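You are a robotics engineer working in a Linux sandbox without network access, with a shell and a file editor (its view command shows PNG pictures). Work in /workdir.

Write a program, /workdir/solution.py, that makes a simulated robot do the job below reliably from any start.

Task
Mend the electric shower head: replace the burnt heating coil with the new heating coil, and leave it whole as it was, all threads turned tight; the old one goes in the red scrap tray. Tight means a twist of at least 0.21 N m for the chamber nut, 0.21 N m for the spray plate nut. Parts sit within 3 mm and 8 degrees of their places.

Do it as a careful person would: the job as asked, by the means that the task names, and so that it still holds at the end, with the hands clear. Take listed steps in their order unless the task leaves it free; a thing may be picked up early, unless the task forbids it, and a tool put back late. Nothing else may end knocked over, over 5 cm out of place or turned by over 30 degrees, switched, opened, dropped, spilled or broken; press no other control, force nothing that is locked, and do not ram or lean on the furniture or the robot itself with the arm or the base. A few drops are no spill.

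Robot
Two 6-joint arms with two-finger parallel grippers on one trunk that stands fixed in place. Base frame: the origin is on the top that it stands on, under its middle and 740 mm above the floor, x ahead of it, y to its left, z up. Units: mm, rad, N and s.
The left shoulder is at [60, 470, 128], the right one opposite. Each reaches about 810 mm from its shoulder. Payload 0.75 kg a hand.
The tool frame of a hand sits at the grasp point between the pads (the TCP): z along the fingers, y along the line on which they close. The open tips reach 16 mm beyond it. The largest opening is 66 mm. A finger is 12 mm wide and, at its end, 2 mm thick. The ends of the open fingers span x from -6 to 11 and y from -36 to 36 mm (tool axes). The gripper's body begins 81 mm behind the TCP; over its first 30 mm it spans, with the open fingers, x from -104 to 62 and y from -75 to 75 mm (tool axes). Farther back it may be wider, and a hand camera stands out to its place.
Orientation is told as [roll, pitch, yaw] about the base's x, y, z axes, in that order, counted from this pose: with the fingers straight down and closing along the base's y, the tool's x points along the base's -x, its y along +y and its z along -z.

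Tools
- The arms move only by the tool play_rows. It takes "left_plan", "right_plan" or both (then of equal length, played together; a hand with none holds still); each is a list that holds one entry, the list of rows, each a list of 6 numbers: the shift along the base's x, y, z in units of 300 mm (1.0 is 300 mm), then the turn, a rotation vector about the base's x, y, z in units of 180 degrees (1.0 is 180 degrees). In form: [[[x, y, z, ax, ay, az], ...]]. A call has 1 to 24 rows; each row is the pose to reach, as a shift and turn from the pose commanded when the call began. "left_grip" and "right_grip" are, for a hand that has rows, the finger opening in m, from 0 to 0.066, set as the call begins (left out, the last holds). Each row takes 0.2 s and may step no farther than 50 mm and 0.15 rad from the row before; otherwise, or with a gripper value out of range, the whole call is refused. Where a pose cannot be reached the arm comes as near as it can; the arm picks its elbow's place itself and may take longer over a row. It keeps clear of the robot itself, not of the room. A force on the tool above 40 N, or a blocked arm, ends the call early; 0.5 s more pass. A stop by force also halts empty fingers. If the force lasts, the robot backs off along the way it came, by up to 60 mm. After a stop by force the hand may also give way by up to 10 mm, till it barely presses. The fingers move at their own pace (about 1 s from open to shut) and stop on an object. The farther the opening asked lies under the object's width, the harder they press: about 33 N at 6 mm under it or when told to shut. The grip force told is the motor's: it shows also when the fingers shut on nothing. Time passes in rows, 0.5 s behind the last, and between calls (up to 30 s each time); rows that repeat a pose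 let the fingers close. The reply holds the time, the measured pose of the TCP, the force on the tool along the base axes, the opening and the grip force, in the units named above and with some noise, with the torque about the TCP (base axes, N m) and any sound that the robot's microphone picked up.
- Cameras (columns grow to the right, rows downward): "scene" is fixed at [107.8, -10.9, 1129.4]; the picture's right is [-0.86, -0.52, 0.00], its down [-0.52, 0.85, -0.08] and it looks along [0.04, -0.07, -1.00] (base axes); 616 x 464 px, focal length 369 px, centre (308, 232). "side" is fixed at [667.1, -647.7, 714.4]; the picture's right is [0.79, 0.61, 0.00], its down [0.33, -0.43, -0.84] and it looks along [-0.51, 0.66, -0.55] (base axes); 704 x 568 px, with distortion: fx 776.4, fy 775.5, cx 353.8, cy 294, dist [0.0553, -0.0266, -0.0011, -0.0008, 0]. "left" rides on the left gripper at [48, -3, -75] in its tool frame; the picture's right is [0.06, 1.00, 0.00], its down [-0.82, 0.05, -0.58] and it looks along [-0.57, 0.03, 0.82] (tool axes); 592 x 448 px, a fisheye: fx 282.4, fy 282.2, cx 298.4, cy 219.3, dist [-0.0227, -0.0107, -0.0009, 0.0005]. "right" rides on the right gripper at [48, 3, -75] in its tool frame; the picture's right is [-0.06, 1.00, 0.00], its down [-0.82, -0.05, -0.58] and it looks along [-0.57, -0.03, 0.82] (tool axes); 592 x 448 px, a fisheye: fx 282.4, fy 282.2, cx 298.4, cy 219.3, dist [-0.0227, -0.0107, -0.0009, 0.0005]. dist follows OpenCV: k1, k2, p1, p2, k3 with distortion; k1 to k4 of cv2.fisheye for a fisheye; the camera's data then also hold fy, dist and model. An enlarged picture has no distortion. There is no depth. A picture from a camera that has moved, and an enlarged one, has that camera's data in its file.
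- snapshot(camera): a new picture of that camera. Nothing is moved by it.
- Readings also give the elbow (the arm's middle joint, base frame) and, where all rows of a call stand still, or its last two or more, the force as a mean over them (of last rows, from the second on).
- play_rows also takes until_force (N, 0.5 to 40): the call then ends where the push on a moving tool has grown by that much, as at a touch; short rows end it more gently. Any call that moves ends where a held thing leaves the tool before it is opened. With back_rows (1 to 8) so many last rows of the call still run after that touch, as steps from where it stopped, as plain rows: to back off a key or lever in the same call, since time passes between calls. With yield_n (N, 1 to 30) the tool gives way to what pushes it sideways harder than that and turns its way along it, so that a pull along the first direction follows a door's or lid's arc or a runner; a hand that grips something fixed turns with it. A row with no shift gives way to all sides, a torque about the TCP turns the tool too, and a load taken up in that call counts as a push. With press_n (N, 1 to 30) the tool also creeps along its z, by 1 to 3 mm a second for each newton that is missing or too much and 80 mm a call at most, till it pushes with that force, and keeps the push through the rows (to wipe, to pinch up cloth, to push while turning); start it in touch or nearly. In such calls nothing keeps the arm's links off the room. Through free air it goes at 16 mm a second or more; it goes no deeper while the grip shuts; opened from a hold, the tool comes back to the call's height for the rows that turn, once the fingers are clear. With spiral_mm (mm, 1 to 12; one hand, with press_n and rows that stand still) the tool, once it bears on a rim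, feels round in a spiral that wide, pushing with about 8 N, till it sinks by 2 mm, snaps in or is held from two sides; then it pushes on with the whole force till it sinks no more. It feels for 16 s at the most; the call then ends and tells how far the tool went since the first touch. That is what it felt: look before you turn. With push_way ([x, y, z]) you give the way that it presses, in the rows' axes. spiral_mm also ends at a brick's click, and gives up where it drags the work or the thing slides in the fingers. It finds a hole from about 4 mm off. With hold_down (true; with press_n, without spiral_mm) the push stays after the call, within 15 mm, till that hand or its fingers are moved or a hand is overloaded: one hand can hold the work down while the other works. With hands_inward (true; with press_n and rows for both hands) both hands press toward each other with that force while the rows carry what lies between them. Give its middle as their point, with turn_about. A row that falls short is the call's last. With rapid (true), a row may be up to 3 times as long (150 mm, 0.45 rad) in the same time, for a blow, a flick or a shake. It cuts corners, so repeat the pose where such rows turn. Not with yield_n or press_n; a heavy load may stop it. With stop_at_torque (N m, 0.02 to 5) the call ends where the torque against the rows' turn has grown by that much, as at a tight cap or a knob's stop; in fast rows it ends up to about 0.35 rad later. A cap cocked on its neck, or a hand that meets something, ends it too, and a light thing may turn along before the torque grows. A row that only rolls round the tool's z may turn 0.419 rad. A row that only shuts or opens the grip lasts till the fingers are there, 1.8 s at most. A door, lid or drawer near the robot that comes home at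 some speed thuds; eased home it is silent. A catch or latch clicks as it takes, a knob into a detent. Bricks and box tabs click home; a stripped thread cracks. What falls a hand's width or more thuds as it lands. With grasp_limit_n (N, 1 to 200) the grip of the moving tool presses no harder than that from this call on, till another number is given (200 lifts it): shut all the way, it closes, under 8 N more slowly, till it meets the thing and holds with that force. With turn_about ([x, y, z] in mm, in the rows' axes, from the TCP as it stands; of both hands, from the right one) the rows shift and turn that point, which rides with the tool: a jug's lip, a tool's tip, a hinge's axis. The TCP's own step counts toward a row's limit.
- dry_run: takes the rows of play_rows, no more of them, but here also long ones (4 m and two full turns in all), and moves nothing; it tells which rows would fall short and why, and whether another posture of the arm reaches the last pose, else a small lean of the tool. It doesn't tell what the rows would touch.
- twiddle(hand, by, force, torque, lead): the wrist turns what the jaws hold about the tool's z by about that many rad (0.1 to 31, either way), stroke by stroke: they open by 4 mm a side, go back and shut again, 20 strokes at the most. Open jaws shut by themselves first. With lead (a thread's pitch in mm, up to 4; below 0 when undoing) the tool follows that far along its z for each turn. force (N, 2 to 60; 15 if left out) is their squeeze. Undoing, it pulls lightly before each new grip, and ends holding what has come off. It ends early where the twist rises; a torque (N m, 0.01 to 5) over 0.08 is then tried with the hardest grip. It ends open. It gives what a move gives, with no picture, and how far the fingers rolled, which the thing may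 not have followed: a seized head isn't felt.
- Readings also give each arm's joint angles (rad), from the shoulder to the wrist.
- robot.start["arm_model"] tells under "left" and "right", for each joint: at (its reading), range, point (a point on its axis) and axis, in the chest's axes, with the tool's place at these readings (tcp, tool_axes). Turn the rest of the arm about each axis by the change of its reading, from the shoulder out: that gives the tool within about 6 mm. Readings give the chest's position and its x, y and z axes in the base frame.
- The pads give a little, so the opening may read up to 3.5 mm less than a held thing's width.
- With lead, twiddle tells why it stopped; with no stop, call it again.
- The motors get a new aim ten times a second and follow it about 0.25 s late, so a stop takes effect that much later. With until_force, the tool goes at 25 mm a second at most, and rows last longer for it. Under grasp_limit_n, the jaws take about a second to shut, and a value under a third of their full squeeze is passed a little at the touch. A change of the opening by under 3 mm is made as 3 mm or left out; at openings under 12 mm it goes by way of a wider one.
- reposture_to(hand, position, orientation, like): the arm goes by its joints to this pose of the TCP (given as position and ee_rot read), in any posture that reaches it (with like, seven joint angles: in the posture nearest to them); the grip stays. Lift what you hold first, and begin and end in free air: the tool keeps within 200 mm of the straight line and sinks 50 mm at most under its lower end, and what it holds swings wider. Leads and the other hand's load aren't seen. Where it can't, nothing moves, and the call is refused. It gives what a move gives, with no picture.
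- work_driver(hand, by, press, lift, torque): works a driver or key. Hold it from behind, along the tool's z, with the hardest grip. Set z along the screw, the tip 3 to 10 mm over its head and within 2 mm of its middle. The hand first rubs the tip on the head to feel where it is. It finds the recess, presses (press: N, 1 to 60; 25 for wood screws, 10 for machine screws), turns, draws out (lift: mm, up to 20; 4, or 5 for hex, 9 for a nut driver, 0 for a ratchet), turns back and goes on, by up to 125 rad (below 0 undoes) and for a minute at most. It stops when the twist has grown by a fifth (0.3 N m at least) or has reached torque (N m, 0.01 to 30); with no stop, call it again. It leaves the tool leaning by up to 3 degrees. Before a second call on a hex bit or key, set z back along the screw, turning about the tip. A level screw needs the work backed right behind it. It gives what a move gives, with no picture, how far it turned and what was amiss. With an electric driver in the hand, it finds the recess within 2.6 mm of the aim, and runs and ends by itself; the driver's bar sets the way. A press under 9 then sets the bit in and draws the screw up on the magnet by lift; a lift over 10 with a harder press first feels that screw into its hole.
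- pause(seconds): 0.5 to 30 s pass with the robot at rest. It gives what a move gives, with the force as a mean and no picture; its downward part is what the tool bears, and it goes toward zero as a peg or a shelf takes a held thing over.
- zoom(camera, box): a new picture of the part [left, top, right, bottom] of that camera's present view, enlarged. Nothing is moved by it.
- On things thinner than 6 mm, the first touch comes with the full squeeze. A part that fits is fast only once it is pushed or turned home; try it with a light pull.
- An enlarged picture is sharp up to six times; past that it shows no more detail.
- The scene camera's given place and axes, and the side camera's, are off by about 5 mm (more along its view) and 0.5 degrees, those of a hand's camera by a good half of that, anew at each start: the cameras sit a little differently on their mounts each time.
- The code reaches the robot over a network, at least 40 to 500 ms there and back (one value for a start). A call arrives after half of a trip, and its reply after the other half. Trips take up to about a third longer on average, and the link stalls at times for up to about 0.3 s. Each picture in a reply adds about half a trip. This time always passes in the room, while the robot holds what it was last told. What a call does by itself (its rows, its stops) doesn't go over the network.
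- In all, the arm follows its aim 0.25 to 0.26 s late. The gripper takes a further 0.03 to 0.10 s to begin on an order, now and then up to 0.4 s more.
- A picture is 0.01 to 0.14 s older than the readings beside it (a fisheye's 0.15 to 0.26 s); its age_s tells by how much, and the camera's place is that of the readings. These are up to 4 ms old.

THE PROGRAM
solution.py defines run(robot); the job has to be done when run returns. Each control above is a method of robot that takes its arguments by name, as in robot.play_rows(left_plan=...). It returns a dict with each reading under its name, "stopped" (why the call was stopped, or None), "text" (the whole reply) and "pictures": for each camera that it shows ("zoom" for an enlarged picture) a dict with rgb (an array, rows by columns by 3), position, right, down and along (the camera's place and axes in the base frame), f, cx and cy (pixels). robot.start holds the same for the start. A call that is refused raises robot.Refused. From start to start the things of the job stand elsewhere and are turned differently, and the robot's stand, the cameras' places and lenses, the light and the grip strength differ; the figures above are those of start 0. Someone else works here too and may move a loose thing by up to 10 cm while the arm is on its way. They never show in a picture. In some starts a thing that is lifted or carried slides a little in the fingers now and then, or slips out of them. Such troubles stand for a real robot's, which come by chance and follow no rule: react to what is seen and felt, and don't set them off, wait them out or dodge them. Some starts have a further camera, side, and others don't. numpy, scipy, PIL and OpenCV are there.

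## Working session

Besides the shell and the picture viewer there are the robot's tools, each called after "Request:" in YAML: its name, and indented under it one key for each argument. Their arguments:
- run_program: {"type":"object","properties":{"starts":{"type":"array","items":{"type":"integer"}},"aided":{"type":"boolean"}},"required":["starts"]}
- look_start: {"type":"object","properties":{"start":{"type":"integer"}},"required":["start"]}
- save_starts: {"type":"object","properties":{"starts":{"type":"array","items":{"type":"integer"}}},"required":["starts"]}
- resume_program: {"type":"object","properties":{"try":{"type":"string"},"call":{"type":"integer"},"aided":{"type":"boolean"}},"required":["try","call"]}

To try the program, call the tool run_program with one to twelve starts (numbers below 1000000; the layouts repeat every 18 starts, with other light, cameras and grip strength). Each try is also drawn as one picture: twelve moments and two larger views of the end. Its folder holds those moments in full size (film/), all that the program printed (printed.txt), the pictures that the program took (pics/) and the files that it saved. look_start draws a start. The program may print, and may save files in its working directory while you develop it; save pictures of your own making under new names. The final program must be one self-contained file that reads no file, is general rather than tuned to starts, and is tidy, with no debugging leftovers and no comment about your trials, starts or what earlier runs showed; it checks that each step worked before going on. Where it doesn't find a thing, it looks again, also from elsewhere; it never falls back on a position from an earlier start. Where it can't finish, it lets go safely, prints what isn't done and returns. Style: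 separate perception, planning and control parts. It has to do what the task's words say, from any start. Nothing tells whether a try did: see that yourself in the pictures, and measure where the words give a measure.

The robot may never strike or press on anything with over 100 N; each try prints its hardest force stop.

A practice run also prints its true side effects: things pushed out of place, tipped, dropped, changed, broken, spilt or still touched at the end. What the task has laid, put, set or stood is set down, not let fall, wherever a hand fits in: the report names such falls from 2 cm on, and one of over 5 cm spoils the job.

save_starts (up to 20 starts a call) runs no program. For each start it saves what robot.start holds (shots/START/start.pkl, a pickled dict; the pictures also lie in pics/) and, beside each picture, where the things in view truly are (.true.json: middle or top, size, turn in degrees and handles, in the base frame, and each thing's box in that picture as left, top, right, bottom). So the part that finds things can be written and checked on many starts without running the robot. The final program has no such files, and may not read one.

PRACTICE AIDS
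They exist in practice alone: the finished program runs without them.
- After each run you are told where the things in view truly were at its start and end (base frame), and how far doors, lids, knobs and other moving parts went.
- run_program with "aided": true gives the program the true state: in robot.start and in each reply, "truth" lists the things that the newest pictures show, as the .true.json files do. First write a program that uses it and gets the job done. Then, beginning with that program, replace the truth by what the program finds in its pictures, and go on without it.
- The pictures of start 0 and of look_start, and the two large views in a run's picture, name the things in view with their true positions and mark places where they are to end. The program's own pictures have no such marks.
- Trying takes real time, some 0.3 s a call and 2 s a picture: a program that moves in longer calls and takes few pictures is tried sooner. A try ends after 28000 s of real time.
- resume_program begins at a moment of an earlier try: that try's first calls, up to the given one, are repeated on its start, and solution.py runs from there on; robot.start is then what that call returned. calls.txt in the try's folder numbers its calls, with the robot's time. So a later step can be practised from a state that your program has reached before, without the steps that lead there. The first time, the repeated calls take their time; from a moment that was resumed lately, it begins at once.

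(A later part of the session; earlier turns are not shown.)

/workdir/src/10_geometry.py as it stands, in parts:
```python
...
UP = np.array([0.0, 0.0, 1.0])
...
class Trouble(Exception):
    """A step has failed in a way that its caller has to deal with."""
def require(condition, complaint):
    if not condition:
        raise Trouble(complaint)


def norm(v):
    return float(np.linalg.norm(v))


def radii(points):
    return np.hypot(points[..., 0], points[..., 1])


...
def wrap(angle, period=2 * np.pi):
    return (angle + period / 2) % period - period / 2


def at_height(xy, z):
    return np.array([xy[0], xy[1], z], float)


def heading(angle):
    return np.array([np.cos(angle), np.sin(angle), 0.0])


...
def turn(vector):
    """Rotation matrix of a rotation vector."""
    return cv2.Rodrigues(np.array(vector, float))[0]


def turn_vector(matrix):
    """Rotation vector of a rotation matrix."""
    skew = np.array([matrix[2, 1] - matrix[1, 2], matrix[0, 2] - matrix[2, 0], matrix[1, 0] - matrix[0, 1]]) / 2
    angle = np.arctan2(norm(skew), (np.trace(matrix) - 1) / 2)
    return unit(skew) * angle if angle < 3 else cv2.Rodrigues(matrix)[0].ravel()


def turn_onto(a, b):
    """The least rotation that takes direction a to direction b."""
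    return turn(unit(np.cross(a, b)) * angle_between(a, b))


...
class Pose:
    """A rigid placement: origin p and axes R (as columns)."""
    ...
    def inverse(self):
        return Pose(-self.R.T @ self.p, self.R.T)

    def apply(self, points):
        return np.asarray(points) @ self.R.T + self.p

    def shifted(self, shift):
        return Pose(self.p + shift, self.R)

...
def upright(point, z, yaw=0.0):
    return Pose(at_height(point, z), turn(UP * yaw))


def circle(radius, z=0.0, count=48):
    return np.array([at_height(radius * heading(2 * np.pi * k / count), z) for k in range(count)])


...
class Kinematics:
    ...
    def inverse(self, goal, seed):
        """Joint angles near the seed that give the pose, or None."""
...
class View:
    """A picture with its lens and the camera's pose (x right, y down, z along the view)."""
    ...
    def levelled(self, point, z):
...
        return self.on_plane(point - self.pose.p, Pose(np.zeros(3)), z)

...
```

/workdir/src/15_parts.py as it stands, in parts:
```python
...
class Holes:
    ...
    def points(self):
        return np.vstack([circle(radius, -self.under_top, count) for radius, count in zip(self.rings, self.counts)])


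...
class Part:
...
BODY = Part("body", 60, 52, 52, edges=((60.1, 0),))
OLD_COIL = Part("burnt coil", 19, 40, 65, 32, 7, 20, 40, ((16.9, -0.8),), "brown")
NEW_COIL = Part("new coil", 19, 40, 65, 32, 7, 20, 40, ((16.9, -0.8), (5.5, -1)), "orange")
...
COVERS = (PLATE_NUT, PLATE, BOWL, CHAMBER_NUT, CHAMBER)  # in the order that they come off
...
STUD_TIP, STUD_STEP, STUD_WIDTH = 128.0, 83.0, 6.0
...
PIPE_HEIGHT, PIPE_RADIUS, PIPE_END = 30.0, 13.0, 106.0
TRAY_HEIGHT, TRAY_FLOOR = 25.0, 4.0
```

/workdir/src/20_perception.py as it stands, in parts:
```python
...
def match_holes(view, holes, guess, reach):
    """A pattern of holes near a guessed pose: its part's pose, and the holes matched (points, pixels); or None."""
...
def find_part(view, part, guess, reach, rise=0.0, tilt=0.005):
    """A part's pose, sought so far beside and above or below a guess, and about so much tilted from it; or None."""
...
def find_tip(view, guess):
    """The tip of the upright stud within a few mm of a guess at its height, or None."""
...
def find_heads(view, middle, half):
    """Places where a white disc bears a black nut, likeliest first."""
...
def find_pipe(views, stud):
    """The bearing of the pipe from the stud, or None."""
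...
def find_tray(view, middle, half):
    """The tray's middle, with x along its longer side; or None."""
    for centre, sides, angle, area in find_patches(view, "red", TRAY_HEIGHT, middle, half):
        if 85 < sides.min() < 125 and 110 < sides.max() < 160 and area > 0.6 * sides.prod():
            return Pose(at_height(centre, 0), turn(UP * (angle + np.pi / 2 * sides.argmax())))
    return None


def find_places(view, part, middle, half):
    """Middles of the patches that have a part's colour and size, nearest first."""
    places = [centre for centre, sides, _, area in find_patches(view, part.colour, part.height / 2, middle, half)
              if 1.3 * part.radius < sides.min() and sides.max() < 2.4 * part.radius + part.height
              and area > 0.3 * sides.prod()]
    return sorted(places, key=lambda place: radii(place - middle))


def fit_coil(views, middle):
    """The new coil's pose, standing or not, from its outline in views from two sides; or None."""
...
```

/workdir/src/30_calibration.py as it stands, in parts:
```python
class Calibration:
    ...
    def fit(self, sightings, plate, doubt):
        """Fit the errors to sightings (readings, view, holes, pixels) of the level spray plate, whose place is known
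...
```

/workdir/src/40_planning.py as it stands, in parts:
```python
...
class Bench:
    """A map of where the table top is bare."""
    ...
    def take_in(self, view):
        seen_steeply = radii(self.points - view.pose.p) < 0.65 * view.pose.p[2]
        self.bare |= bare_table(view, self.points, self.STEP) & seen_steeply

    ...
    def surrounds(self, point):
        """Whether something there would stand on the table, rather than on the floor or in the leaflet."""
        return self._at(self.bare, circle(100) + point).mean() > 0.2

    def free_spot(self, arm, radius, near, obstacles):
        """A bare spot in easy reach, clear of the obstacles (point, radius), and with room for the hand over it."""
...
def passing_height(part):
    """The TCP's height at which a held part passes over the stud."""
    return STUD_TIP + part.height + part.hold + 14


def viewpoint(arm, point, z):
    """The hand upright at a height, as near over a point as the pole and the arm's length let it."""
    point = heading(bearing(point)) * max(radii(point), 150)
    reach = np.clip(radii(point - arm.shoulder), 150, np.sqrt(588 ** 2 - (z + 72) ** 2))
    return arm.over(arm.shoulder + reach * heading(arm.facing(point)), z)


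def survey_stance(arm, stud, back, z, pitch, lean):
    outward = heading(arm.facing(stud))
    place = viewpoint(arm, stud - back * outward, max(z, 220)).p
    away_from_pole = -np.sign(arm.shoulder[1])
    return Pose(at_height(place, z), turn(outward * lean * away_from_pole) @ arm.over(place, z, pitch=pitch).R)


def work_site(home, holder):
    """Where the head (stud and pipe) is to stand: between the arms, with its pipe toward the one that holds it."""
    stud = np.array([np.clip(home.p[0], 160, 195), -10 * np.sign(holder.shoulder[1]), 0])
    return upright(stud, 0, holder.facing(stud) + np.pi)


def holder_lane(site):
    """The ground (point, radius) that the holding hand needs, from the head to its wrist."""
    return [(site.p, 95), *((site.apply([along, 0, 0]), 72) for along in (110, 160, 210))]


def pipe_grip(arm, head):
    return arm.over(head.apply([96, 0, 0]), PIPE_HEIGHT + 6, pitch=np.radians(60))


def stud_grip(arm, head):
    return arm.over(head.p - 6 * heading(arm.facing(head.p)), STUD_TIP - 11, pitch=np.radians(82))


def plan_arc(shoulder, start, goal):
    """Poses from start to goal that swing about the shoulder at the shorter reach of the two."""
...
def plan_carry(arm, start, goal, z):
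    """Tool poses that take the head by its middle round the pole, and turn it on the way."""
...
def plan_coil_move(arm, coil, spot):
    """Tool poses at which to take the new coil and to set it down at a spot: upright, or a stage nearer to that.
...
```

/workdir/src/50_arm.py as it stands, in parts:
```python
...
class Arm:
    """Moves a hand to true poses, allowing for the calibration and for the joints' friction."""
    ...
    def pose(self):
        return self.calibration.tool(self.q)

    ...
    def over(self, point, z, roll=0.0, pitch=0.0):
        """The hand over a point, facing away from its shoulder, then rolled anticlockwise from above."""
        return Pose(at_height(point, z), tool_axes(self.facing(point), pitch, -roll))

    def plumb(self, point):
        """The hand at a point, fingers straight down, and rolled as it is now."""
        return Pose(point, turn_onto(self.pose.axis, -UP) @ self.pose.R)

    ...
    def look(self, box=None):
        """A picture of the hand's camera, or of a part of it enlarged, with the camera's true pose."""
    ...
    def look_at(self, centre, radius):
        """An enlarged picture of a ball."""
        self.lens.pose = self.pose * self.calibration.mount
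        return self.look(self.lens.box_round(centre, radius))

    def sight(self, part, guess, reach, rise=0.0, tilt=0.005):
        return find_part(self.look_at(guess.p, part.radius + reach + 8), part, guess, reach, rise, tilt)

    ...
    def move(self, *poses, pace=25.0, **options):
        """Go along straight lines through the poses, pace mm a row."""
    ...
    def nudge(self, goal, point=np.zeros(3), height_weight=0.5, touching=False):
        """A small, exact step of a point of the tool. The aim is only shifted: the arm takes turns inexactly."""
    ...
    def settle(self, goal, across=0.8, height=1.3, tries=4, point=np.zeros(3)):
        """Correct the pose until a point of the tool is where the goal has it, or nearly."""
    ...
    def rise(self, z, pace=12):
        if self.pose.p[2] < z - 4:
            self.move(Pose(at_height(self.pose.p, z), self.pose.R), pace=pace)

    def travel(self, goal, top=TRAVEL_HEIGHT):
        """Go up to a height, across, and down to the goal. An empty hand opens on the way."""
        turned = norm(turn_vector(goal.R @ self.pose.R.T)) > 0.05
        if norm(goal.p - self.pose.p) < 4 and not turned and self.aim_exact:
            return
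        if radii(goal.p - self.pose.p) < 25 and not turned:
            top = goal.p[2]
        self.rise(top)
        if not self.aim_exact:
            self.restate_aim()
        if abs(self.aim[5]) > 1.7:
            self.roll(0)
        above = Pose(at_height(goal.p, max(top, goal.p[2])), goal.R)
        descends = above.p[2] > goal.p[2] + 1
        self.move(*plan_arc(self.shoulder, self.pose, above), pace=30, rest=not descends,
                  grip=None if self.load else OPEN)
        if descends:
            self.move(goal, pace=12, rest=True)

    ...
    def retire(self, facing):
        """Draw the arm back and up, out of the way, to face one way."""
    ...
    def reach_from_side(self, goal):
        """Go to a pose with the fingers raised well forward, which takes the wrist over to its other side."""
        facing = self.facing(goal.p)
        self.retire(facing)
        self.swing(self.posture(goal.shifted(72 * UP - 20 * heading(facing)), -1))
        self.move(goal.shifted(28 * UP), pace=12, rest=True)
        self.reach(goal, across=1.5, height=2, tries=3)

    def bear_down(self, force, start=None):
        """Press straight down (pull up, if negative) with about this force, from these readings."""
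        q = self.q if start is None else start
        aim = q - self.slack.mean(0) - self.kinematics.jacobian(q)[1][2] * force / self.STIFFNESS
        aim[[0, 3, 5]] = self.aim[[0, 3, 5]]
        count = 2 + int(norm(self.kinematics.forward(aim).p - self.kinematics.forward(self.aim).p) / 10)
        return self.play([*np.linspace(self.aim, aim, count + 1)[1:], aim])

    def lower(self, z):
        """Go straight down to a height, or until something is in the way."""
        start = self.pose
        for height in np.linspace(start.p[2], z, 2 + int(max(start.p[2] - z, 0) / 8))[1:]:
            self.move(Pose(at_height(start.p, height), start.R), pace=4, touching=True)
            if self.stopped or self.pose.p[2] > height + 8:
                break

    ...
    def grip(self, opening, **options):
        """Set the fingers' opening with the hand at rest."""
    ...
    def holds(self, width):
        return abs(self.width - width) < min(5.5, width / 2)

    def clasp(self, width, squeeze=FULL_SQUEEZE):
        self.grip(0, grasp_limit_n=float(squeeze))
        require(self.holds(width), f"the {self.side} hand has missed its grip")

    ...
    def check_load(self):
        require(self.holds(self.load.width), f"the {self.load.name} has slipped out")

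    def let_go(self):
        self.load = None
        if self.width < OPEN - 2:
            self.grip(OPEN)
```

```bash
cd /workdir && python3 - <<'E'
p='src/50_arm.py'; s=open(p).read()
s=s.replace("turned = norm(turn_vector(goal.R @ self.pose.R.T)) > 0.05","turned = norm(turn_vector(goal.R @ self.pose.R.T)) > 0.1")
open(p,'w').write(s)
p='src/15_parts.py'; s=open(p).read()
s=s.replace('Part("new coil", 19, 40, 65, 32, 7','Part("new coil", 19, 40, 65, 33.5, 7')
open(p,'w').write(s)
E
cat > src/60_lookout.py <<'E'


# =============================================================================
# Control: looking for things, and keeping track of them
# =============================================================================

class Lookout:
    """Takes the cameras to where they show a thing, and notes what they have shown."""

    def __init__(self, robot, arms):
        self.robot, self.arms = robot, arms
        self.bench = Bench()
        self.head = None  # at the stud's foot, with x along the pipe
        self.tray = None
        self.places = {}  # the pose of each part that is not on the stud

    def nearest_arm(self, point):
        return min(self.arms, key=lambda arm: radii(point - arm.shoulder))

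    def obstacles(self, but):
        return [(self.tray.p, 85), *((place.p, part.radius) for part, place in self.places.items() if part is not but)]

    # --- from afar

    def scene_view(self):
        for arm in self.arms:
            arm.retire(0)
        view = View(self.robot.snapshot(camera="scene")["pictures"]["scene"])
        self.bench = Bench()
        self.bench.take_in(view)
        return view

    def hand_views(self, arm):
        for share in (0.45, 0.75, 1.05):
            arm.retire(share * arm.facing(BENCH_MIDDLE))
            view = arm.look()
            self.bench.take_in(view)
            yield view
        arm.retire(0)

    def wide_views(self):
        """Views of the whole table, one after another for as long as more are wanted."""
        yield self.scene_view()
        for arm in self.arms:
            yield from self.hand_views(arm)

    def views_round(self, arm, point):
        """Views of a place from both sides, past what the hand holds, and then wide ones."""
        aside = np.cross(UP, heading(arm.facing(point)))
        for side in sorted((aside, -aside), key=lambda way: radii(point + way - arm.pose.p)):
            arm.travel(viewpoint(arm, point + 140 * side, 200))
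            yield arm.look()
        yield from self.wide_views()

    def seek_tray(self, views):
        for view in views:
            tray = find_tray(view, BENCH_MIDDLE, BENCH_HALF)
            if tray:
                self.tray = tray
                return
        raise Trouble("the scrap tray isn't to be seen")

    def in_tray(self, part):
        return part in self.places and bool(np.all(np.abs(self.tray.inverse().apply(self.places[part].p)[:2]) < [52, 37]))

    # --- the head

    def calibrate(self, arm, doubt):
        """Look at the spray plate from several stances, and fit the arm's errors; tells whether they fit."""
        arm.calibration.errors = np.zeros(15)
        anchor = plate = upright(self.head.p, PLATE.top)
        sightings, misfit = [], np.inf
        for back, z, roll, pitch, lean in SURVEY_STANCES:
            arm.travel(survey_stance(arm, plate.p, back, z, pitch, lean), top=0)
            if roll:
                arm.roll(roll, hold=2)
            view = arm.look()
            found = match_holes(view, PLATE.holes, plate, 25 if sightings else 50)
            if found:
                anchor = anchor if sightings else upright(anchor.p, PLATE.top, found[0].yaw)
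                sightings.append((arm.q, view, *found[1:]))
                plate, misfit = arm.calibration.fit(sightings, anchor, doubt)
            elif not sightings:
                break
        if len(sightings) < 5 or misfit > 0.7:
            arm.calibration.errors = np.zeros(15)
            return False
        self.head = upright(plate.p, 0, self.head.yaw)
        return True

    def seek_head(self):
        """Find the head on the table; gives the arm that is nearest to it, calibrated."""
        for view in self.wide_views():
            for place in filter(self.bench.surrounds, find_heads(view, BENCH_MIDDLE, BENCH_HALF - 40)):
                self.head = upright(place, 0, find_pipe([view], place) or 0.0)
                arm = self.nearest_arm(place)
                if self.calibrate(arm, doubt=10):
                    return arm
                arm.retire(0)
        raise Trouble("the shower head isn't to be seen")

    def _note_head(self, view, reach):
        """Find the widest part of the head that lies open to view."""
        for part in (PLATE, BOWL, BODY):
            found = find_part(view, part, upright(self.head.p, part.top), reach)
            if found:
                self.head = upright(view.levelled(found.p, part.top), 0, self.head.yaw)
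                return True
        return False

    def sight_head(self, arm):
        """Note where the head stands and which way its pipe points."""
        for reach, spin in ((25, 0), (130, 0), (130, 2.1), (130, -2.1)):
            beside = self.head.p + 45 * heading(self.head.yaw + spin) + 10 * heading(arm.facing(self.head.p))
            arm.travel(viewpoint(arm, beside, 210))
            if self._note_head(arm.look_at(at_height(self.head.p, 80), reach + 70), reach):
                pipe = find_pipe([arm.look()], self.head.p)
                if pipe is not None:
                    self.head = upright(self.head.p, 0, pipe)
                    return
        raise Trouble("the shower head isn't to be seen")

    def sight_stud(self, arm):
        """Note from close by where the stud is; gives the view."""
        for _ in range(2):
            arm.travel(arm.over(self.head.p, SIGHT_HEIGHT))
            view = arm.look_at(at_height(self.head.p, 90), 68)
            if self._note_head(view, 12):
                tip = find_tip(view, at_height(self.head.p, STUD_TIP))
                self.head = self.head if tip is None else upright(tip, 0, self.head.yaw)
                return view
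            self.sight_head(arm)
        raise Trouble("the stud isn't to be seen")

    # --- the parts

    def sight_on_stud(self, arm, part):
        """The pose of a part at or near its seat, or None."""
        view = self.sight_stud(arm)
        guess = upright(self.head.p, part.top + 2)
        found = find_part(view, part, guess, 6, 4)
        for roll in (1.2, -1.2):
            if not found:
                arm.roll(roll, hold=2)
                found = arm.sight(part, guess, 6, 4)
        if found:
            self.places.pop(part, None)
        return found

    def _guesses(self, arm, part):
        """Where a part may stand on the table: where it was left, or wherever wider looks show the like of it."""
        if part in self.places:
            yield self.places[part]
        middle = self.places.get(part, self.head).p
        for offset in (np.zeros(3), *circle(150, 0, 4)):
            arm.travel(viewpoint(arm, middle + offset, 200))
            found = arm.sight(part, upright(middle + offset, part.height), 130, 4)
            if found and all(radii(found.p - point) > 25 for point, _ in self.obstacles(part)[1:]):
                yield found

    def sight_on_table(self, arm, part):
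        """The pose of a part that stands upright off the head, or None."""
        for guess in self._guesses(arm, part):
            low = max(85, guess.p[2] + part.hold + 45)
            arm.travel(arm.over(guess.p, SIGHT_HEIGHT if radii(guess.p - self.head.p) < 105 else low))
            found = arm.sight(part, upright(guess.p, guess.p[2]), 18, 4)
            if found and radii(found.p - self.head.p) > 20:
                self.places[part] = found
                return found
        return None

    def locate(self, arm, part):
        """The pose of a part, on the stud or off it; it is sought first where it was left."""
        searches = [self.sight_on_stud, self.sight_on_table]
        for search in reversed(searches) if part in self.places else searches:
            found = search(arm, part)
            if found:
                return found
        raise Trouble(f"the {part.name} isn't to be seen")

    def _new_coil_guesses(self):
        if NEW_COIL in self.places:
            yield self.places[NEW_COIL].apply([0, 0, -NEW_COIL.height / 2])
        for view in self.wide_views():
            for place in find_places(view, NEW_COIL, BENCH_MIDDLE, BENCH_HALF):
                in_reach = 120 < radii(place - self.nearest_arm(place).shoulder) < 500
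                if in_reach and self.bench.surrounds(place) and radii(place - self.head.p) > 70:
                    yield place

    def examine_new_coil(self):
        """Find the new coil on the table, standing or not; gives the arm that is over it."""
        for place in self._new_coil_guesses():
            arm = self.nearest_arm(place)
            arm.travel(arm.over(place, SIGHT_HEIGHT if radii(place - self.head.p) < 130 else 120))
            views = []
            for roll in (0.9, -0.9):
                arm.roll(roll, hold=2)
                views.append(arm.look_at(place, 60))
            coil = fit_coil(views, place)
            if coil:
                self.places[NEW_COIL] = coil
                return arm
            arm.retire(0)
        raise Trouble("the new coil isn't to be seen")
E
cat > src/70_repair.py <<'E'


# =============================================================================
# Control: the repair
# =============================================================================

STROKE = 2.85  # the wrist rolls this far each way at a nut
NUT_CLEAR = 44.0  # the opening at which it rolls back
TIGHT = 0.29  # N m beyond the wrist's own friction; the task asks for 0.21
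PECKS = (np.zeros(3), *circle(1.9, 0, 6), *circle(3.4, 0, 6) @ turn(UP * np.pi / 6))
ATTEMPTS = 4


class Repair:
    """One arm, the holder, steadies the head by its pipe and changes the coils; the worker handles the covers."""

    def __init__(self, robot):
        self.arms = [Arm(robot, side) for side in ("left", "right")]
        self.seen = Lookout(robot, self.arms)
        self.worker, self.holder = self.arms
        self.porter = None  # the arm that is nearest to where the head belongs
        self.home = self.site = None
        self.coil_loose = False

    def steps(self):
        """Each step first looks how things stand, so that it can be begun again."""
        steps = [("find the shower head and the scrap tray", self.find_things),
                 ("bring the head to where both hands reach it", self.set_up),
                 ("stand the new coil ready", self.stand_new_coil)]
        steps += [(f"take off the {part.name}", partial(self.remove, part)) for part in COVERS]
        steps += [("put the burnt coil in the scrap tray", self.scrap_old_coil), ("fit the new coil", self.fit_new_coil)]
        for part in reversed(COVERS):
            steps.append((f"put the {part.name} back", partial(self.refit, part)))
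            if part.thread:
                steps.append((f"tighten the {part.name}", partial(self.screw_down, part)))
        return [*steps, ("put the head back in its place", self.finish)]

    def carry_out(self, steps):
        for index, (task, step) in enumerate(steps):
            if not any(self.attempt(task, step) for _ in range(ATTEMPTS)):
                print("Not done:", "; ".join(task for task, _ in steps[index:]))
                return
        print("The shower head is mended.")

    def attempt(self, task, step):
        try:
            step()
            return True
        except Trouble as trouble:
            print(f"While trying to {task}: {trouble}")
        for arm in sorted(self.arms, key=lambda arm: arm.pitch):
            with suppress(Trouble):
                self.unload(arm)
            with suppress(Trouble):
                arm.let_go()
                arm.retire(0)
        return False

    # --- carrying parts

    def unload(self, arm):
        """Set down whatever a hand still carries, or note where it was lost."""
        part = arm.load
        if part and arm.holds(part.width):
            with suppress(Trouble):
                self.set_down(arm, self.spot_for(arm, part))
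        if arm.load:
            self.seen.places[part] = upright(arm.pose.p, part.height)
            if arm.holds(part.width):
                arm.lower(part.height + part.hold)

    def spot_for(self, arm, part, near=None):
        near = (self.site.p + arm.shoulder) / 2 if near is None else near
        obstacles = [*self.seen.obstacles(part), *holder_lane(self.site), (self.seen.head.p, 95)]
        with suppress(Trouble):
            return self.seen.bench.free_spot(arm, part.radius, near, obstacles)
        for _ in self.seen.hand_views(arm):
            pass
        return self.seen.bench.free_spot(arm, part.radius, near, obstacles)

    def set_down(self, arm, spot):
        part = arm.load
        goal = arm.over(spot, spot[2] + part.height + part.hold - 1.5)
        arm.travel(goal.shifted(18 * UP), passing_height(part))
        arm.check_load()
        arm.move(goal, pace=4, rest=True, touching=True)
        self.seen.places[part] = upright(spot, spot[2] + part.height)
        arm.let_go()

    def comes_free(self, arm):
        """Lift the held part a little. If the head comes along, set it down again and let go."""
        start, landmark = arm.pose, PLATE if arm.load is PLATE_NUT else BODY
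        arm.move(start.shifted(18 * UP), pace=4, rest=True, touching=True)
        arm.check_load()
        found = find_part(arm.look(), landmark, upright(self.seen.head.p, landmark.top), 10)
        if found and found.p[2] < landmark.top + 5 and arm.pose.p[2] > start.p[2] + 8:
            return True
        arm.move(start, pace=4, rest=True, touching=True)
        arm.let_go()
        return False

    def draw_off(self, arm):
        """Draw the held part up and off the stud."""
        arm.rise(passing_height(arm.load), pace=8)
        arm.check_load()

    def thread_on(self, arm):
        """Feel the held part onto the stud, slide it down to its seat or its thread, and let go."""
        part, stud = arm.load, self.seen.head.p
        arm.travel(arm.over(stud, passing_height(part)), passing_height(part))
        arm.check_load()
        held = arm.sight(part, arm.pose * arm.grasp, 7, 4, 0.01)
        require(held, f"the {part.name} isn't to be seen in the hand")
        mouth = arm.pose.inverse().apply(held.apply(-part.mouth * UP))
        axes = turn_onto(held.axis, UP) @ arm.pose.R if part.holes else arm.over(stud, 0).R

        def mouth_at(point, z):
            return Pose(at_height(point, z) - axes @ mouth, axes)

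        def depth_under(level):
            return level - arm.pose.apply(mouth)[2]

        def enters(point, level):
            arm.move(mouth_at(point, level + 9), pace=6, rest=True)
            arm.settle(mouth_at(point, level + 3.5), across=0.5, height=1.5, tries=3, point=mouth)
            arm.nudge(mouth_at(point, level - 7), mouth, touching=True)
            if 1.2 < depth_under(level) < 3.8:
                arm.bear_down(9)
            return depth_under(level) >= 3.8

        seat = part.top - part.mouth + part.thread
        for level in (STUD_TIP, STUD_STEP):
            if seat < level:
                require(any(enters(stud + offset, level) for offset in PECKS), f"the {part.name} won't go on the stud")
        if not part.thread:
            arm.move(mouth_at(stud, seat - 2), pace=5, rest=True, touching=True)
            require(depth_under(seat) > -12, f"the {part.name} sticks on the stud")
        self.seen.places.pop(part, None)
        arm.let_go()

    # --- the head as a whole

    def make_way(self, arm):
        """Draw the other arm back."""
        other = next(other for other in self.arms if other is not arm)
        other.let_go()
        other.retire(0)

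    def carry_head(self, arm, goal):
        """Lift the head by its top nut, or else by its stud, and set it down at the goal."""
        if PLATE_NUT in self.seen.places:
            self.seen.sight_stud(arm)
            tops = [part.top for part in COVERS if part not in self.seen.places]
            top, width = at_height(self.seen.head.p, max([104.5, *tops]) + 17.5), STUD_WIDTH
        else:
            nut = self.seen.sight_on_stud(arm, PLATE_NUT)
            require(nut and nut.p[2] < PLATE_NUT.top + 3, "the head has no handle to carry it by")
            top, width = at_height(nut.p, PLATE_NUT.top + PLATE_NUT.hold), PLATE_NUT.width
        way = plan_carry(arm, upright(top, 0, self.seen.head.yaw), goal, top[2])
        arm.move(Pose(at_height(top, SIGHT_HEIGHT), way[0].R), rest=True)
        arm.reach(way[0])
        arm.clasp(width)
        try:
            arm.move(way[0].shifted(11 * UP), pace=4, rest=True)
            arm.move(*(pose.shifted(11 * UP) for pose in way[1:]), pace=9, rest=True)
            arm.settle(way[-1].shifted(11 * UP), across=1.5, height=3, tries=2)
        finally:
            self.seen.head = upright(arm.pose.p, 0, self.seen.head.yaw + arm.pose.yaw - way[0].yaw)
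            if arm.holds(width):
                arm.move(arm.plumb(at_height(arm.pose.p, top[2] - 1)), pace=3, rest=True, touching=True)
            arm.let_go()

    def bring_head(self, arm, goal, slack):
        """See to it that the head stands within some mm of a goal, and its pipe's end too."""
        self.make_way(arm)
        for carried in range(4):
            self.seen.sight_head(arm)
            head = self.seen.head
            if max(radii(head.p - goal.p), 130 * abs(wrap(head.yaw - goal.yaw))) < slack * (1 + carried / 2):
                return
            require(carried < 3, "the head won't stand where it should")
            self.carry_head(arm, goal)

    def hold_pipe(self):
        arm = self.holder
        if not (arm.pitch > 0.9 and arm.holds(2 * PIPE_RADIUS)):
            self.bring_head(arm, self.site, 20)
            arm.reach_from_side(pipe_grip(arm, self.seen.head))
            arm.clasp(2 * PIPE_RADIUS)

    # --- nuts

    def centre_on(self, nut, place, roll):
        """Roll to where the strokes begin, and go down round a nut; gives the TCP's place for the work."""
        arm = self.worker
        arm.roll(roll, hold=2)
        from_behind = arm.sight(nut, place, 5, 4) or place
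        target = at_height((place.p + from_behind.p) / 2, nut.top + nut.hold)
        arm.reach(arm.plumb(target), across=0.6)
        return target

    def wind_back(self, target, roll):
        arm = self.worker
        require(arm.roll(roll, grip=NUT_CLEAR, wait=3, hold=1), "the open fingers catch on something")
        arm.settle(arm.plumb(target), across=1.2, height=2, tries=2)

    def unscrew(self, nut, place, strokes):
        """Undo a nut by so many strokes, and take hold of it."""
        arm = self.worker
        target = self.centre_on(nut, place, -STROKE)
        arm.clasp(nut.width)
        arm.roll(0.5 - STROKE, step=0.05)
        for _ in range(strokes):
            require(arm.roll(STROKE, grip=0, wait=4) and arm.holds(nut.width), f"the {nut.name} can't be turned")
            self.wind_back(target, -STROKE if _ < strokes - 1 else 0)
        arm.take(nut, upright(target, nut.top + nut.thread), arm.plumb(target + nut.thread * UP))

    def turns_tight(self, nut, target):
        """Turn a nut on by small steps; tells whether the twist has reached its mark."""
        arm = self.worker
        arm.grip(NUT_CLEAR)
        self.wind_back(target, 1.5)

        def twist_after_step():
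            arm.roll(arm.aim[5] - 0.05, hold=1)
            return -arm.twist

        friction = np.median([twist_after_step() for _ in range(4)])
        arm.clasp(nut.width)
        twists, tight = [0.0], False
        while not tight and len(twists) < 30:
            twists.append(twist_after_step() - friction)
            tight = np.mean(twists[-2:]) > TIGHT or np.sum(twists[-8:]) / 8 > TIGHT - 0.04
        arm.roll(arm.q[5])
        return tight

    def screw_down(self, nut):
        arm = self.worker
        self.hold_pipe()
        place = self.put_on(arm, nut)
        target = self.centre_on(nut, place, STROKE)
        for stroke in range(12):
            arm.clasp(nut.width)
            if stroke < 2:
                arm.bear_down(5)
            far_from_seat = place.p[2] - nut.top - stroke * STROKE / np.pi > 3
            if not arm.roll(-STROKE, step=0.4 if far_from_seat else 0.24, stop_at_torque=0.1):
                if self.turns_tight(nut, target):
                    break
            self.wind_back(target, STROKE)
        else:
            raise Trouble(f"the {nut.name} doesn't come tight")
        arm.let_go()
        place = self.seen.sight_on_stud(arm, nut)
        require(place and place.p[2] < nut.top + 3, f"the {nut.name} isn't down on its seat")

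    # --- coils

    def stand_new_coil(self):
        """See to it that the new coil stands upright, clear of where the holder works."""
        for _ in range(6):
            arm = self.seen.examine_new_coil()
            coil = self.seen.places[NEW_COIL]
            if coil.tilt < 0.1 and all(radii(coil.p - point) > size + 35 for point, size in holder_lane(self.site)):
                return arm
            take, put = plan_coil_move(arm, coil, self.spot_for(arm, NEW_COIL, coil.apply([0, 0, -20])))
            arm.move(Pose(take.p - 55 * take.axis, take.R), pace=15, rest=True)
            arm.take(NEW_COIL, coil, take)
            arm.rise(take.p[2] + 45, pace=8)
            arm.move(*plan_arc(arm.shoulder, arm.pose, put.shifted(50 * UP)), pace=12)
            arm.move(put.shifted(14 * UP), pace=10, rest=True)
            arm.check_load()
            arm.move(put.shifted(-UP), pace=4, rest=True, touching=True)
            self.seen.places[NEW_COIL] = put * arm.grasp
            arm.let_go()
            arm.move(Pose(put.p - 60 * put.axis, put.R), pace=10)
        raise Trouble("the new coil won't stand")

    def pull_old_coil(self):
        """The worker holds the head down by its stud while the holder pulls the coil off its contacts."""
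        worker, holder = self.worker, self.holder
        self.hold_pipe()
        self.seen.sight_stud(worker)
        worker.reach_from_side(stud_grip(worker, self.seen.head))
        worker.clasp(STUD_WIDTH)
        holder.let_go()
        facing = holder.facing(self.seen.head.p)
        holder.retire(facing)
        holder.travel(holder.over(self.seen.head.p - 45 * heading(facing), 117, pitch=np.radians(30)), 137)
        coil = holder.sight(OLD_COIL, upright(self.seen.head.p, OLD_COIL.top), 10)
        require(coil, "the burnt coil isn't to be seen")
        holder.reach(holder.over(coil.p, OLD_COIL.top - 3, pitch=np.radians(30)), across=1, height=1.5)
        holder.clasp(OLD_COIL.width)
        worker_start, holder_start, height, holder.heard = worker.q, holder.q, holder.pose.p[2], ""
        for force in (6, *range(9, 26, 2)):
            if not (worker.bear_down(force + 1, worker_start) and holder.bear_down(-force, holder_start)):
                break
            self.coil_loose = "pop" in holder.heard or holder.pose.p[2] > height + 3
            if self.coil_loose:
                break
        holder.bear_down(0, holder_start)
        worker.bear_down(0, worker_start)
        for arm in (holder, worker):
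            arm.let_go()
            arm.retire(arm.facing(self.seen.head.p))
        require(self.coil_loose, "the burnt coil won't come loose")

    def scrap_old_coil(self):
        arm = self.holder
        if not self.coil_loose:
            self.pull_old_coil()
        self.make_way(arm)
        coil = self.seen.locate(arm, OLD_COIL)
        if self.seen.in_tray(OLD_COIL):
            return
        arm.take(OLD_COIL, coil)
        if OLD_COIL not in self.seen.places:
            self.coil_loose = self.comes_free(arm)
            require(self.coil_loose, "the burnt coil is still fast")
        self.draw_off(arm)
        self.seen.seek_tray(self.seen.views_round(arm, self.seen.tray.p))
        self.set_down(arm, at_height(self.seen.tray.p, TRAY_FLOOR))
        self.seen.locate(arm, OLD_COIL)
        require(self.seen.in_tray(OLD_COIL), "the burnt coil isn't in the tray")

    def fit_new_coil(self):
        arm = self.holder
        if NEW_COIL in self.seen.places:
            arm = self.stand_new_coil()
        self.make_way(arm)
        arm.heard = ""
        coil = self.put_on(arm, NEW_COIL)
        touch = max(coil.p[2] - 1, NEW_COIL.top + 1) + 15
        arm.move(arm.over(coil.p, touch + 12), pace=10, rest=True)
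        arm.grip(19)
        arm.reach(arm.over(coil.p, touch + 3), across=1, height=1.5)
        start = arm.q
        for force in (8, 12, 15, 18, 20, 22, 24):
            if not arm.bear_down(force, start) or "snap" in arm.heard:
                break
        arm.bear_down(0, start)
        arm.let_go()
        if "snap" not in arm.heard:
            arm.take(NEW_COIL, self.put_on(arm, NEW_COIL))
            require(not self.comes_free(arm), "the new coil hasn't snapped home")

    # --- the steps

    def find_things(self):
        self.seen.seek_tray(self.seen.wide_views())
        self.holder = self.seen.nearest_arm(self.seen.tray.p)
        self.worker = next(arm for arm in self.arms if arm is not self.holder)
        self.porter = self.seen.seek_head()
        self.seen.sight_head(self.porter)
        self.home, self.site = self.seen.head, work_site(self.seen.head, self.holder)

    def set_up(self):
        self.bring_head(self.porter, self.site, 15)
        other = next(arm for arm in self.arms if arm is not self.porter)
        self.make_way(other)
        require(self.seen.calibrate(other, doubt=3), "the pictures of the spray plate don't agree")

    def remove(self, part):
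        arm = self.worker
        self.hold_pipe()
        place = self.seen.locate(arm, part)
        if part in self.seen.places:
            return
        if part.thread:
            self.unscrew(part, place, int(np.ceil((part.thread + 0.6) * np.pi / STROKE)))
        else:
            arm.take(part, place)
        require(part.holes or self.comes_free(arm), f"the {part.name} doesn't come off")
        self.draw_off(arm)
        self.set_down(arm, self.spot_for(arm, part))
        self.seen.locate(arm, part)
        require(part in self.seen.places, f"the {part.name} is still on the stud")

    def put_on(self, arm, part):
        """See to it that a part sits on the stud, at its seat or on its thread; gives its pose."""
        for _ in range(3):
            if part in self.seen.places:
                self.seen.sight_stud(arm)
            place = self.seen.locate(arm, part)
            if part not in self.seen.places and place.p[2] < part.top + part.thread + 3.5:
                return place
            arm.take(part, place)
            arm.rise(arm.pose.p[2] + 20, pace=6)
            self.thread_on(arm)
        raise Trouble(f"the {part.name} won't go down to its seat")

    def refit(self, part):
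        self.hold_pipe()
        self.put_on(self.worker, part)

    def finish(self):
        self.worker.retire(0)
        self.holder.let_go()
        self.holder.retire(0)
        self.bring_head(self.porter, self.home, 10)
        self.porter.retire(0)


def run(robot):
    repair = Repair(robot)
    repair.carry_out(repair.steps())
E
```

```text
(no output)
```

```bash
cd /workdir && ls && ls src exp tools old && wc -l src/*.py && cat src/00*.py 2>/dev/null; cat src/10_geometry.py src/15_parts.py
```

```text
build.sh
exp
old
pics
runs
shots
solution.py
src
start0
tools
v
exp:
base.py
common.py
dev.py
e1.py
e10.py
e11.py
e12.py
e13.py
e14.py
e2.py
e3.py
e4.py
e5.py
e6.py
e7.py
e8.py
e9.py
flow.py

old:
exp_024
src_024

src:
10_geometry.py
15_parts.py
20_perception.py
30_calibration.py
40_planning.py
50_arm.py
60_lookout.py
70_repair.py

tools:
aimat.py
cam.py
data.py
kin.py
lib.py
mont.py
plate.py
prof.py
shots.py
t_coil.py
t_parts.py
t_reg.py
t_wide.py
tr.sh
  262 src/10_geometry.py
   50 src/15_parts.py
  300 src/20_perception.py
   41 src/30_calibration.py
  140 src/40_planning.py
  316 src/50_arm.py
  204 src/60_lookout.py
  406 src/70_repair.py
 1719 total
from contextlib import suppress
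from dataclasses import dataclass
from functools import partial

import cv2
import numpy as np
from scipy import ndimage, signal
from scipy.optimize import least_squares
from scipy.spatial import cKDTree

# =============================================================================
# Geometry (mm, rad; base frame unless told otherwise)
# =============================================================================

UP = np.array([0.0, 0.0, 1.0])
FINGERS_DOWN = np.diag([-1.0, 1.0, -1.0])


class Trouble(Exception):
    """A step has failed in a way that its caller has to deal with."""


def require(condition, complaint):
    if not condition:
        raise Trouble(complaint)


def norm(v):
    return float(np.linalg.norm(v))


def radii(points):
    return np.hypot(points[..., 0], points[..., 1])


def unit(v):
    return np.asarray(v, float) / max(norm(v), 1e-12)


def wrap(angle, period=2 * np.pi):
    return (angle + period / 2) % period - period / 2


def at_height(xy, z):
    return np.array([xy[0], xy[1], z], float)


def heading(angle):
    return np.array([np.cos(angle), np.sin(angle), 0.0])


def bearing(v):
    return float(np.arctan2(v[1], v[0]))


def turn(vector):
    """Rotation matrix of a rotation vector."""
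    return cv2.Rodrigues(np.array(vector, float))[0]


def turn_vector(matrix):
    """Rotation vector of a rotation matrix."""
    skew = np.array([matrix[2, 1] - matrix[1, 2], matrix[0, 2] - matrix[2, 0], matrix[1, 0] - matrix[0, 1]]) / 2
    angle = np.arctan2(norm(skew), (np.trace(matrix) - 1) / 2)
    return unit(skew) * angle if angle < 3 else cv2.Rodrigues(matrix)[0].ravel()


def turn_onto(a, b):
    """The least rotation that takes direction a to direction b."""
    return turn(unit(np.cross(a, b)) * angle_between(a, b))


def angle_between(a, b):
    return float(np.arctan2(norm(np.cross(a, b)), np.dot(a, b)))


def orthonormal(matrix):
    u, _, v = np.linalg.svd(np.array(matrix, float))
    return u @ v


class Pose:
    """A rigid placement: origin p and axes R (as columns)."""

    def __init__(self, p, R=np.eye(3)):
        self.p, self.R = np.array(p, float), np.array(R, float)

    def __mul__(self, other):
        return Pose(self.R @ other.p + self.p, self.R @ other.R)

    def inverse(self):
        return Pose(-self.R.T @ self.p, self.R.T)

    def apply(self, points):
        return np.asarray(points) @ self.R.T + self.p

    def shifted(self, shift):
        return Pose(self.p + shift, self.R)

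    def varied(self, change):
        """Shifted by the first three numbers, and turned in place by the rotation vector that follows."""
        return Pose(self.p + change[:3], turn([*change[3:], 0][:3]) @ self.R)

    def towards(self, other, share):
        swing = turn_vector(other.R @ self.R.T)
        return Pose(self.p + share * (other.p - self.p), turn(share * swing) @ self.R)

    @property
    def axis(self):
        return self.R[:, 2]

    @property
    def tilt(self):
        return angle_between(self.axis, UP)

    @property
    def yaw(self):
        return bearing(self.R[:, 0])


def upright(point, z, yaw=0.0):
    return Pose(at_height(point, z), turn(UP * yaw))


def circle(radius, z=0.0, count=48):
    return np.array([at_height(radius * heading(2 * np.pi * k / count), z) for k in range(count)])


def tool_axes(yaw, pitch=0.0, roll=0.0):
    """Tool axes: turned by yaw from fingers-down, fingers raised forward by pitch, rolled about them."""
    return turn(UP * yaw) @ turn([0, -pitch, 0]) @ FINGERS_DOWN @ turn(UP * roll)


class Kinematics:
    """The joint chain of one arm. In both arms, the first and last joint count anticlockwise from above."""

    JOINTS = [0, 1, 3, 4, 5, 6]

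    def __init__(self, model, chest):
        self.home = Pose(np.array(model["tcp"]) + chest, orthonormal(model["tool_axes"]).T)
        self.points = np.array(model["point"])[self.JOINTS] + chest
        axes = np.array([unit(a) for a in np.array(model["axis"])[self.JOINTS]])
        forearm = self.points[4] - self.points[3]
        self.signs = np.sign([axes[0] @ UP, 1, 1, axes[3] @ forearm, 1, -axes[5] @ self.home.axis])
        self.axes = axes * self.signs[:, None]
        self.zero = self.angles(model["at"])
        self.limits = np.sort(np.array(model["range"])[self.JOINTS] * self.signs[:, None])

    def angles(self, told):
        """The six joint angles among the seven that the robot tells."""
        return np.array(told)[self.JOINTS] * self.signs

    def chain(self, q):
        """The tool's pose, and each joint's point and axis."""
        R, t = np.eye(3), np.zeros(3)
        points, axes = np.empty((6, 3)), np.empty((6, 3))
        for i in range(6):
            points[i], axes[i] = R @ self.points[i] + t, R @ self.axes[i]
            R = R @ turn(self.axes[i] * (q[i] - self.zero[i]))
            t = points[i] - R @ self.points[i]
        return Pose(t, R) * self.home, points, axes

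    def forward(self, q):
        return self.chain(q)[0]

    def jacobian(self, q):
        pose, points, axes = self.chain(q)
        return pose, np.vstack([np.cross(axes, pose.p - points).T, axes.T])

    def inverse(self, goal, seed):
        """Joint angles near the seed that give the pose, or None."""
        q = np.array(seed, float)
        weights = np.array([1, 1, 1, 300, 300, 300.0])
        for _ in range(60):
            pose, jacobian = self.jacobian(q)
            error = np.r_[goal.p - pose.p, turn_vector(goal.R @ pose.R.T)] * weights
            if np.abs(error).max() < 1e-3:
                return q
            jacobian = jacobian * weights[:, None]
            step = np.linalg.solve(jacobian.T @ jacobian + np.eye(6), jacobian.T @ error)
            q += step / max(1.0, np.abs(step).max() / 0.4)
            q[2] = max(q[2], 0.2)
        return None

    def allows(self, q, margin=0.06):
        """Whether the joints are within their ranges and the elbow is clearly bent."""
        return (q is not None and q[2] > 0.25 + margin
                and bool(np.all((q > self.limits[:, 0] + margin) & (q < self.limits[:, 1] - margin))))


class View:
    """A picture with its lens and the camera's pose (x right, y down, z along the view)."""

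    def __init__(self, picture):
        self.rgb = np.ascontiguousarray(picture["rgb"], np.uint8)
        self.pose = Pose(picture["position"], orthonormal([picture["right"], picture["down"], picture["along"]]).T)
        self.focal = np.array([picture["f"], picture.get("fy", picture["f"])], float)
        self.centre = np.array([picture["cx"], picture["cy"]], float) - 0.5
        self.model = picture.get("model")
        self.dist = np.array(picture.get("dist", []), float)
        self.size = np.array(self.rgb.shape[1::-1])

    def _fisheye_gain(self, theta):
        return 1 + sum(k * theta ** (2 * i + 2) for i, k in enumerate(self.dist))

    def project_local(self, points):
        points = np.asarray(points, float)
        if self.model == "fisheye":
            radius = np.hypot(points[..., :1], points[..., 1:2]) + 1e-12
            theta = np.arctan2(radius, points[..., 2:])
            flat = points[..., :2] * theta * self._fisheye_gain(np.minimum(theta, 1.4)) / radius
        else:
            flat = points[..., :2] / np.maximum(points[..., 2:], 1e-3)
            if self.dist.size:
                square = np.minimum((flat ** 2).sum(-1, keepdims=True), 1.0)
                flat = flat * (1 + self.dist[0] * square + self.dist[1] * square ** 2)
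        return flat * self.focal + self.centre

    def project(self, points):
        return self.project_local((np.asarray(points, float) - self.pose.p) @ self.pose.R)

    def rays(self, pixels):
        flat = (np.asarray(pixels, float) - self.centre) / self.focal
        radius = np.linalg.norm(flat, axis=-1, keepdims=True) + 1e-12
        if self.model == "fisheye":
            theta = radius
            for _ in range(6):
                theta = radius / self._fisheye_gain(theta)
        else:
            gain = 1 + self.dist[0] * radius ** 2 + self.dist[1] * radius ** 4 if self.dist.size else 1
            theta = np.arctan(radius / gain)
        return np.concatenate([flat * np.sin(theta) / radius, np.cos(theta)], -1) @ self.pose.R.T

    def on_plane(self, rays, plane, z=0.0):
        """Where rays meet the level z of a pose, in that pose's axes."""
        origin, rays = plane.inverse().apply(self.pose.p), rays @ plane.R
        return origin + rays * (z - origin[2]) / np.minimum(rays[..., 2:], -1e-3)

    def levelled(self, point, z):
        """The point at height z that is seen in line with this one."""
        return self.on_plane(point - self.pose.p, Pose(np.zeros(3)), z)

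    def sample(self, image, points):
        """An image of this view at a table of points; zero outside the picture."""
        pixels = self.project(points).astype(np.float32)
        return cv2.remap(image, pixels[..., 0], pixels[..., 1], cv2.INTER_LINEAR)

    def shows(self, pixels, margin=2):
        return np.all((pixels >= margin) & (pixels <= self.size - 1 - margin), axis=-1)

    def scale_at(self, point):
        """Pixels per mm at a point."""
        ray = np.asarray(point) - self.pose.p
        across = unit(np.cross(ray, self.pose.R[:, 1]))
        return norm(self.project(point + across) - self.project(point))

    def box_round(self, centre, radius):
        """The part of the picture that holds a ball, as zoom takes it."""
        pixel, half = self.project(centre), radius * self.scale_at(centre)
        low = np.clip(pixel - half, 0, self.size - 20)
        high = np.clip(pixel + half, low + 19, self.size - 1)
        return [float(v) for v in (*low, *high)]


# =============================================================================
# The shower head. A part's pose is that of the middle of its top face, with z up.
# =============================================================================

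@dataclass(frozen=True)
class Holes:
    """Rings of holes in a face that lies some way under a part's top."""
    rings: tuple
    counts: tuple
    width: float
    under_top: float

    @property
    def points(self):
        return np.vstack([circle(radius, -self.under_top, count) for radius, count in zip(self.rings, self.counts)])


@dataclass(frozen=True)
class Part:
    name: str
    radius: float  # at its widest
    height: float
    top: float  # height of its top in the whole head
    width: float = 0.0  # between the fingers
    hold: float = 0.0  # the TCP's height over its top
    squeeze: float = 20.0
    mouth: float = 0.0  # how far under its top the stud enters
    edges: tuple = ()  # radius and height of each circle that is seen from above
    colour: str = ""
    holes: Holes = None
    thread: float = 0.0  # how far a nut travels on its thread, at 1 mm a turn


BODY = Part("body", 60, 52, 52, edges=((60.1, 0),))
OLD_COIL = Part("burnt coil", 19, 40, 65, 32, 7, 20, 40, ((16.9, -0.8),), "brown")
NEW_COIL = Part("new coil", 19, 40, 65, 33.5, 7, 20, 40, ((16.9, -0.8), (5.5, -1)), "orange")
CHAMBER = Part("chamber", 25, 50, 72, 48, 2, 20, 7, ((24.4, -1.4), (5.5, -1)), "blue")
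CHAMBER_NUT = Part("chamber nut", 16, 11.5, 83.5, 30, 7, 25, 11.5, ((15.65, -0.8), (5.3, -0.7)), "brass", thread=5.3)
BOWL = Part("spreader bowl", 55, 55, 101, 27, 6.5, 25, 15, holes=Holes((34.0,), (12,), 9, 13))
PLATE = Part("spray plate", 55, 26, 116, 38, 7.5, 25, 15, holes=Holes((27.05, 35.33, 43.65), (20, 28, 36), 2.2, 11))
PLATE_NUT = Part("spray plate nut", 15, 14, 130, 28, 5, 25, 14, ((14.65, -0.8), (3.4, -0.7)), "black", thread=6)
COVERS = (PLATE_NUT, PLATE, BOWL, CHAMBER_NUT, CHAMBER)  # in the order that they come off

COIL_FLANGES = np.vstack([circle(radius, z, 32) for radius, z in ((16.7, -0.3), (16.7, -4), (19, -36), (19, -39.7))])
STUD_TIP, STUD_STEP, STUD_WIDTH = 128.0, 83.0, 6.0
STUD_END = np.vstack([circle(2.1, -0.5, 24), circle(3, -2.2, 24), circle(3, -8, 24)])
PIPE_HEIGHT, PIPE_RADIUS, PIPE_END = 30.0, 13.0, 106.0
TRAY_HEIGHT, TRAY_FLOOR = 25.0, 4.0
```

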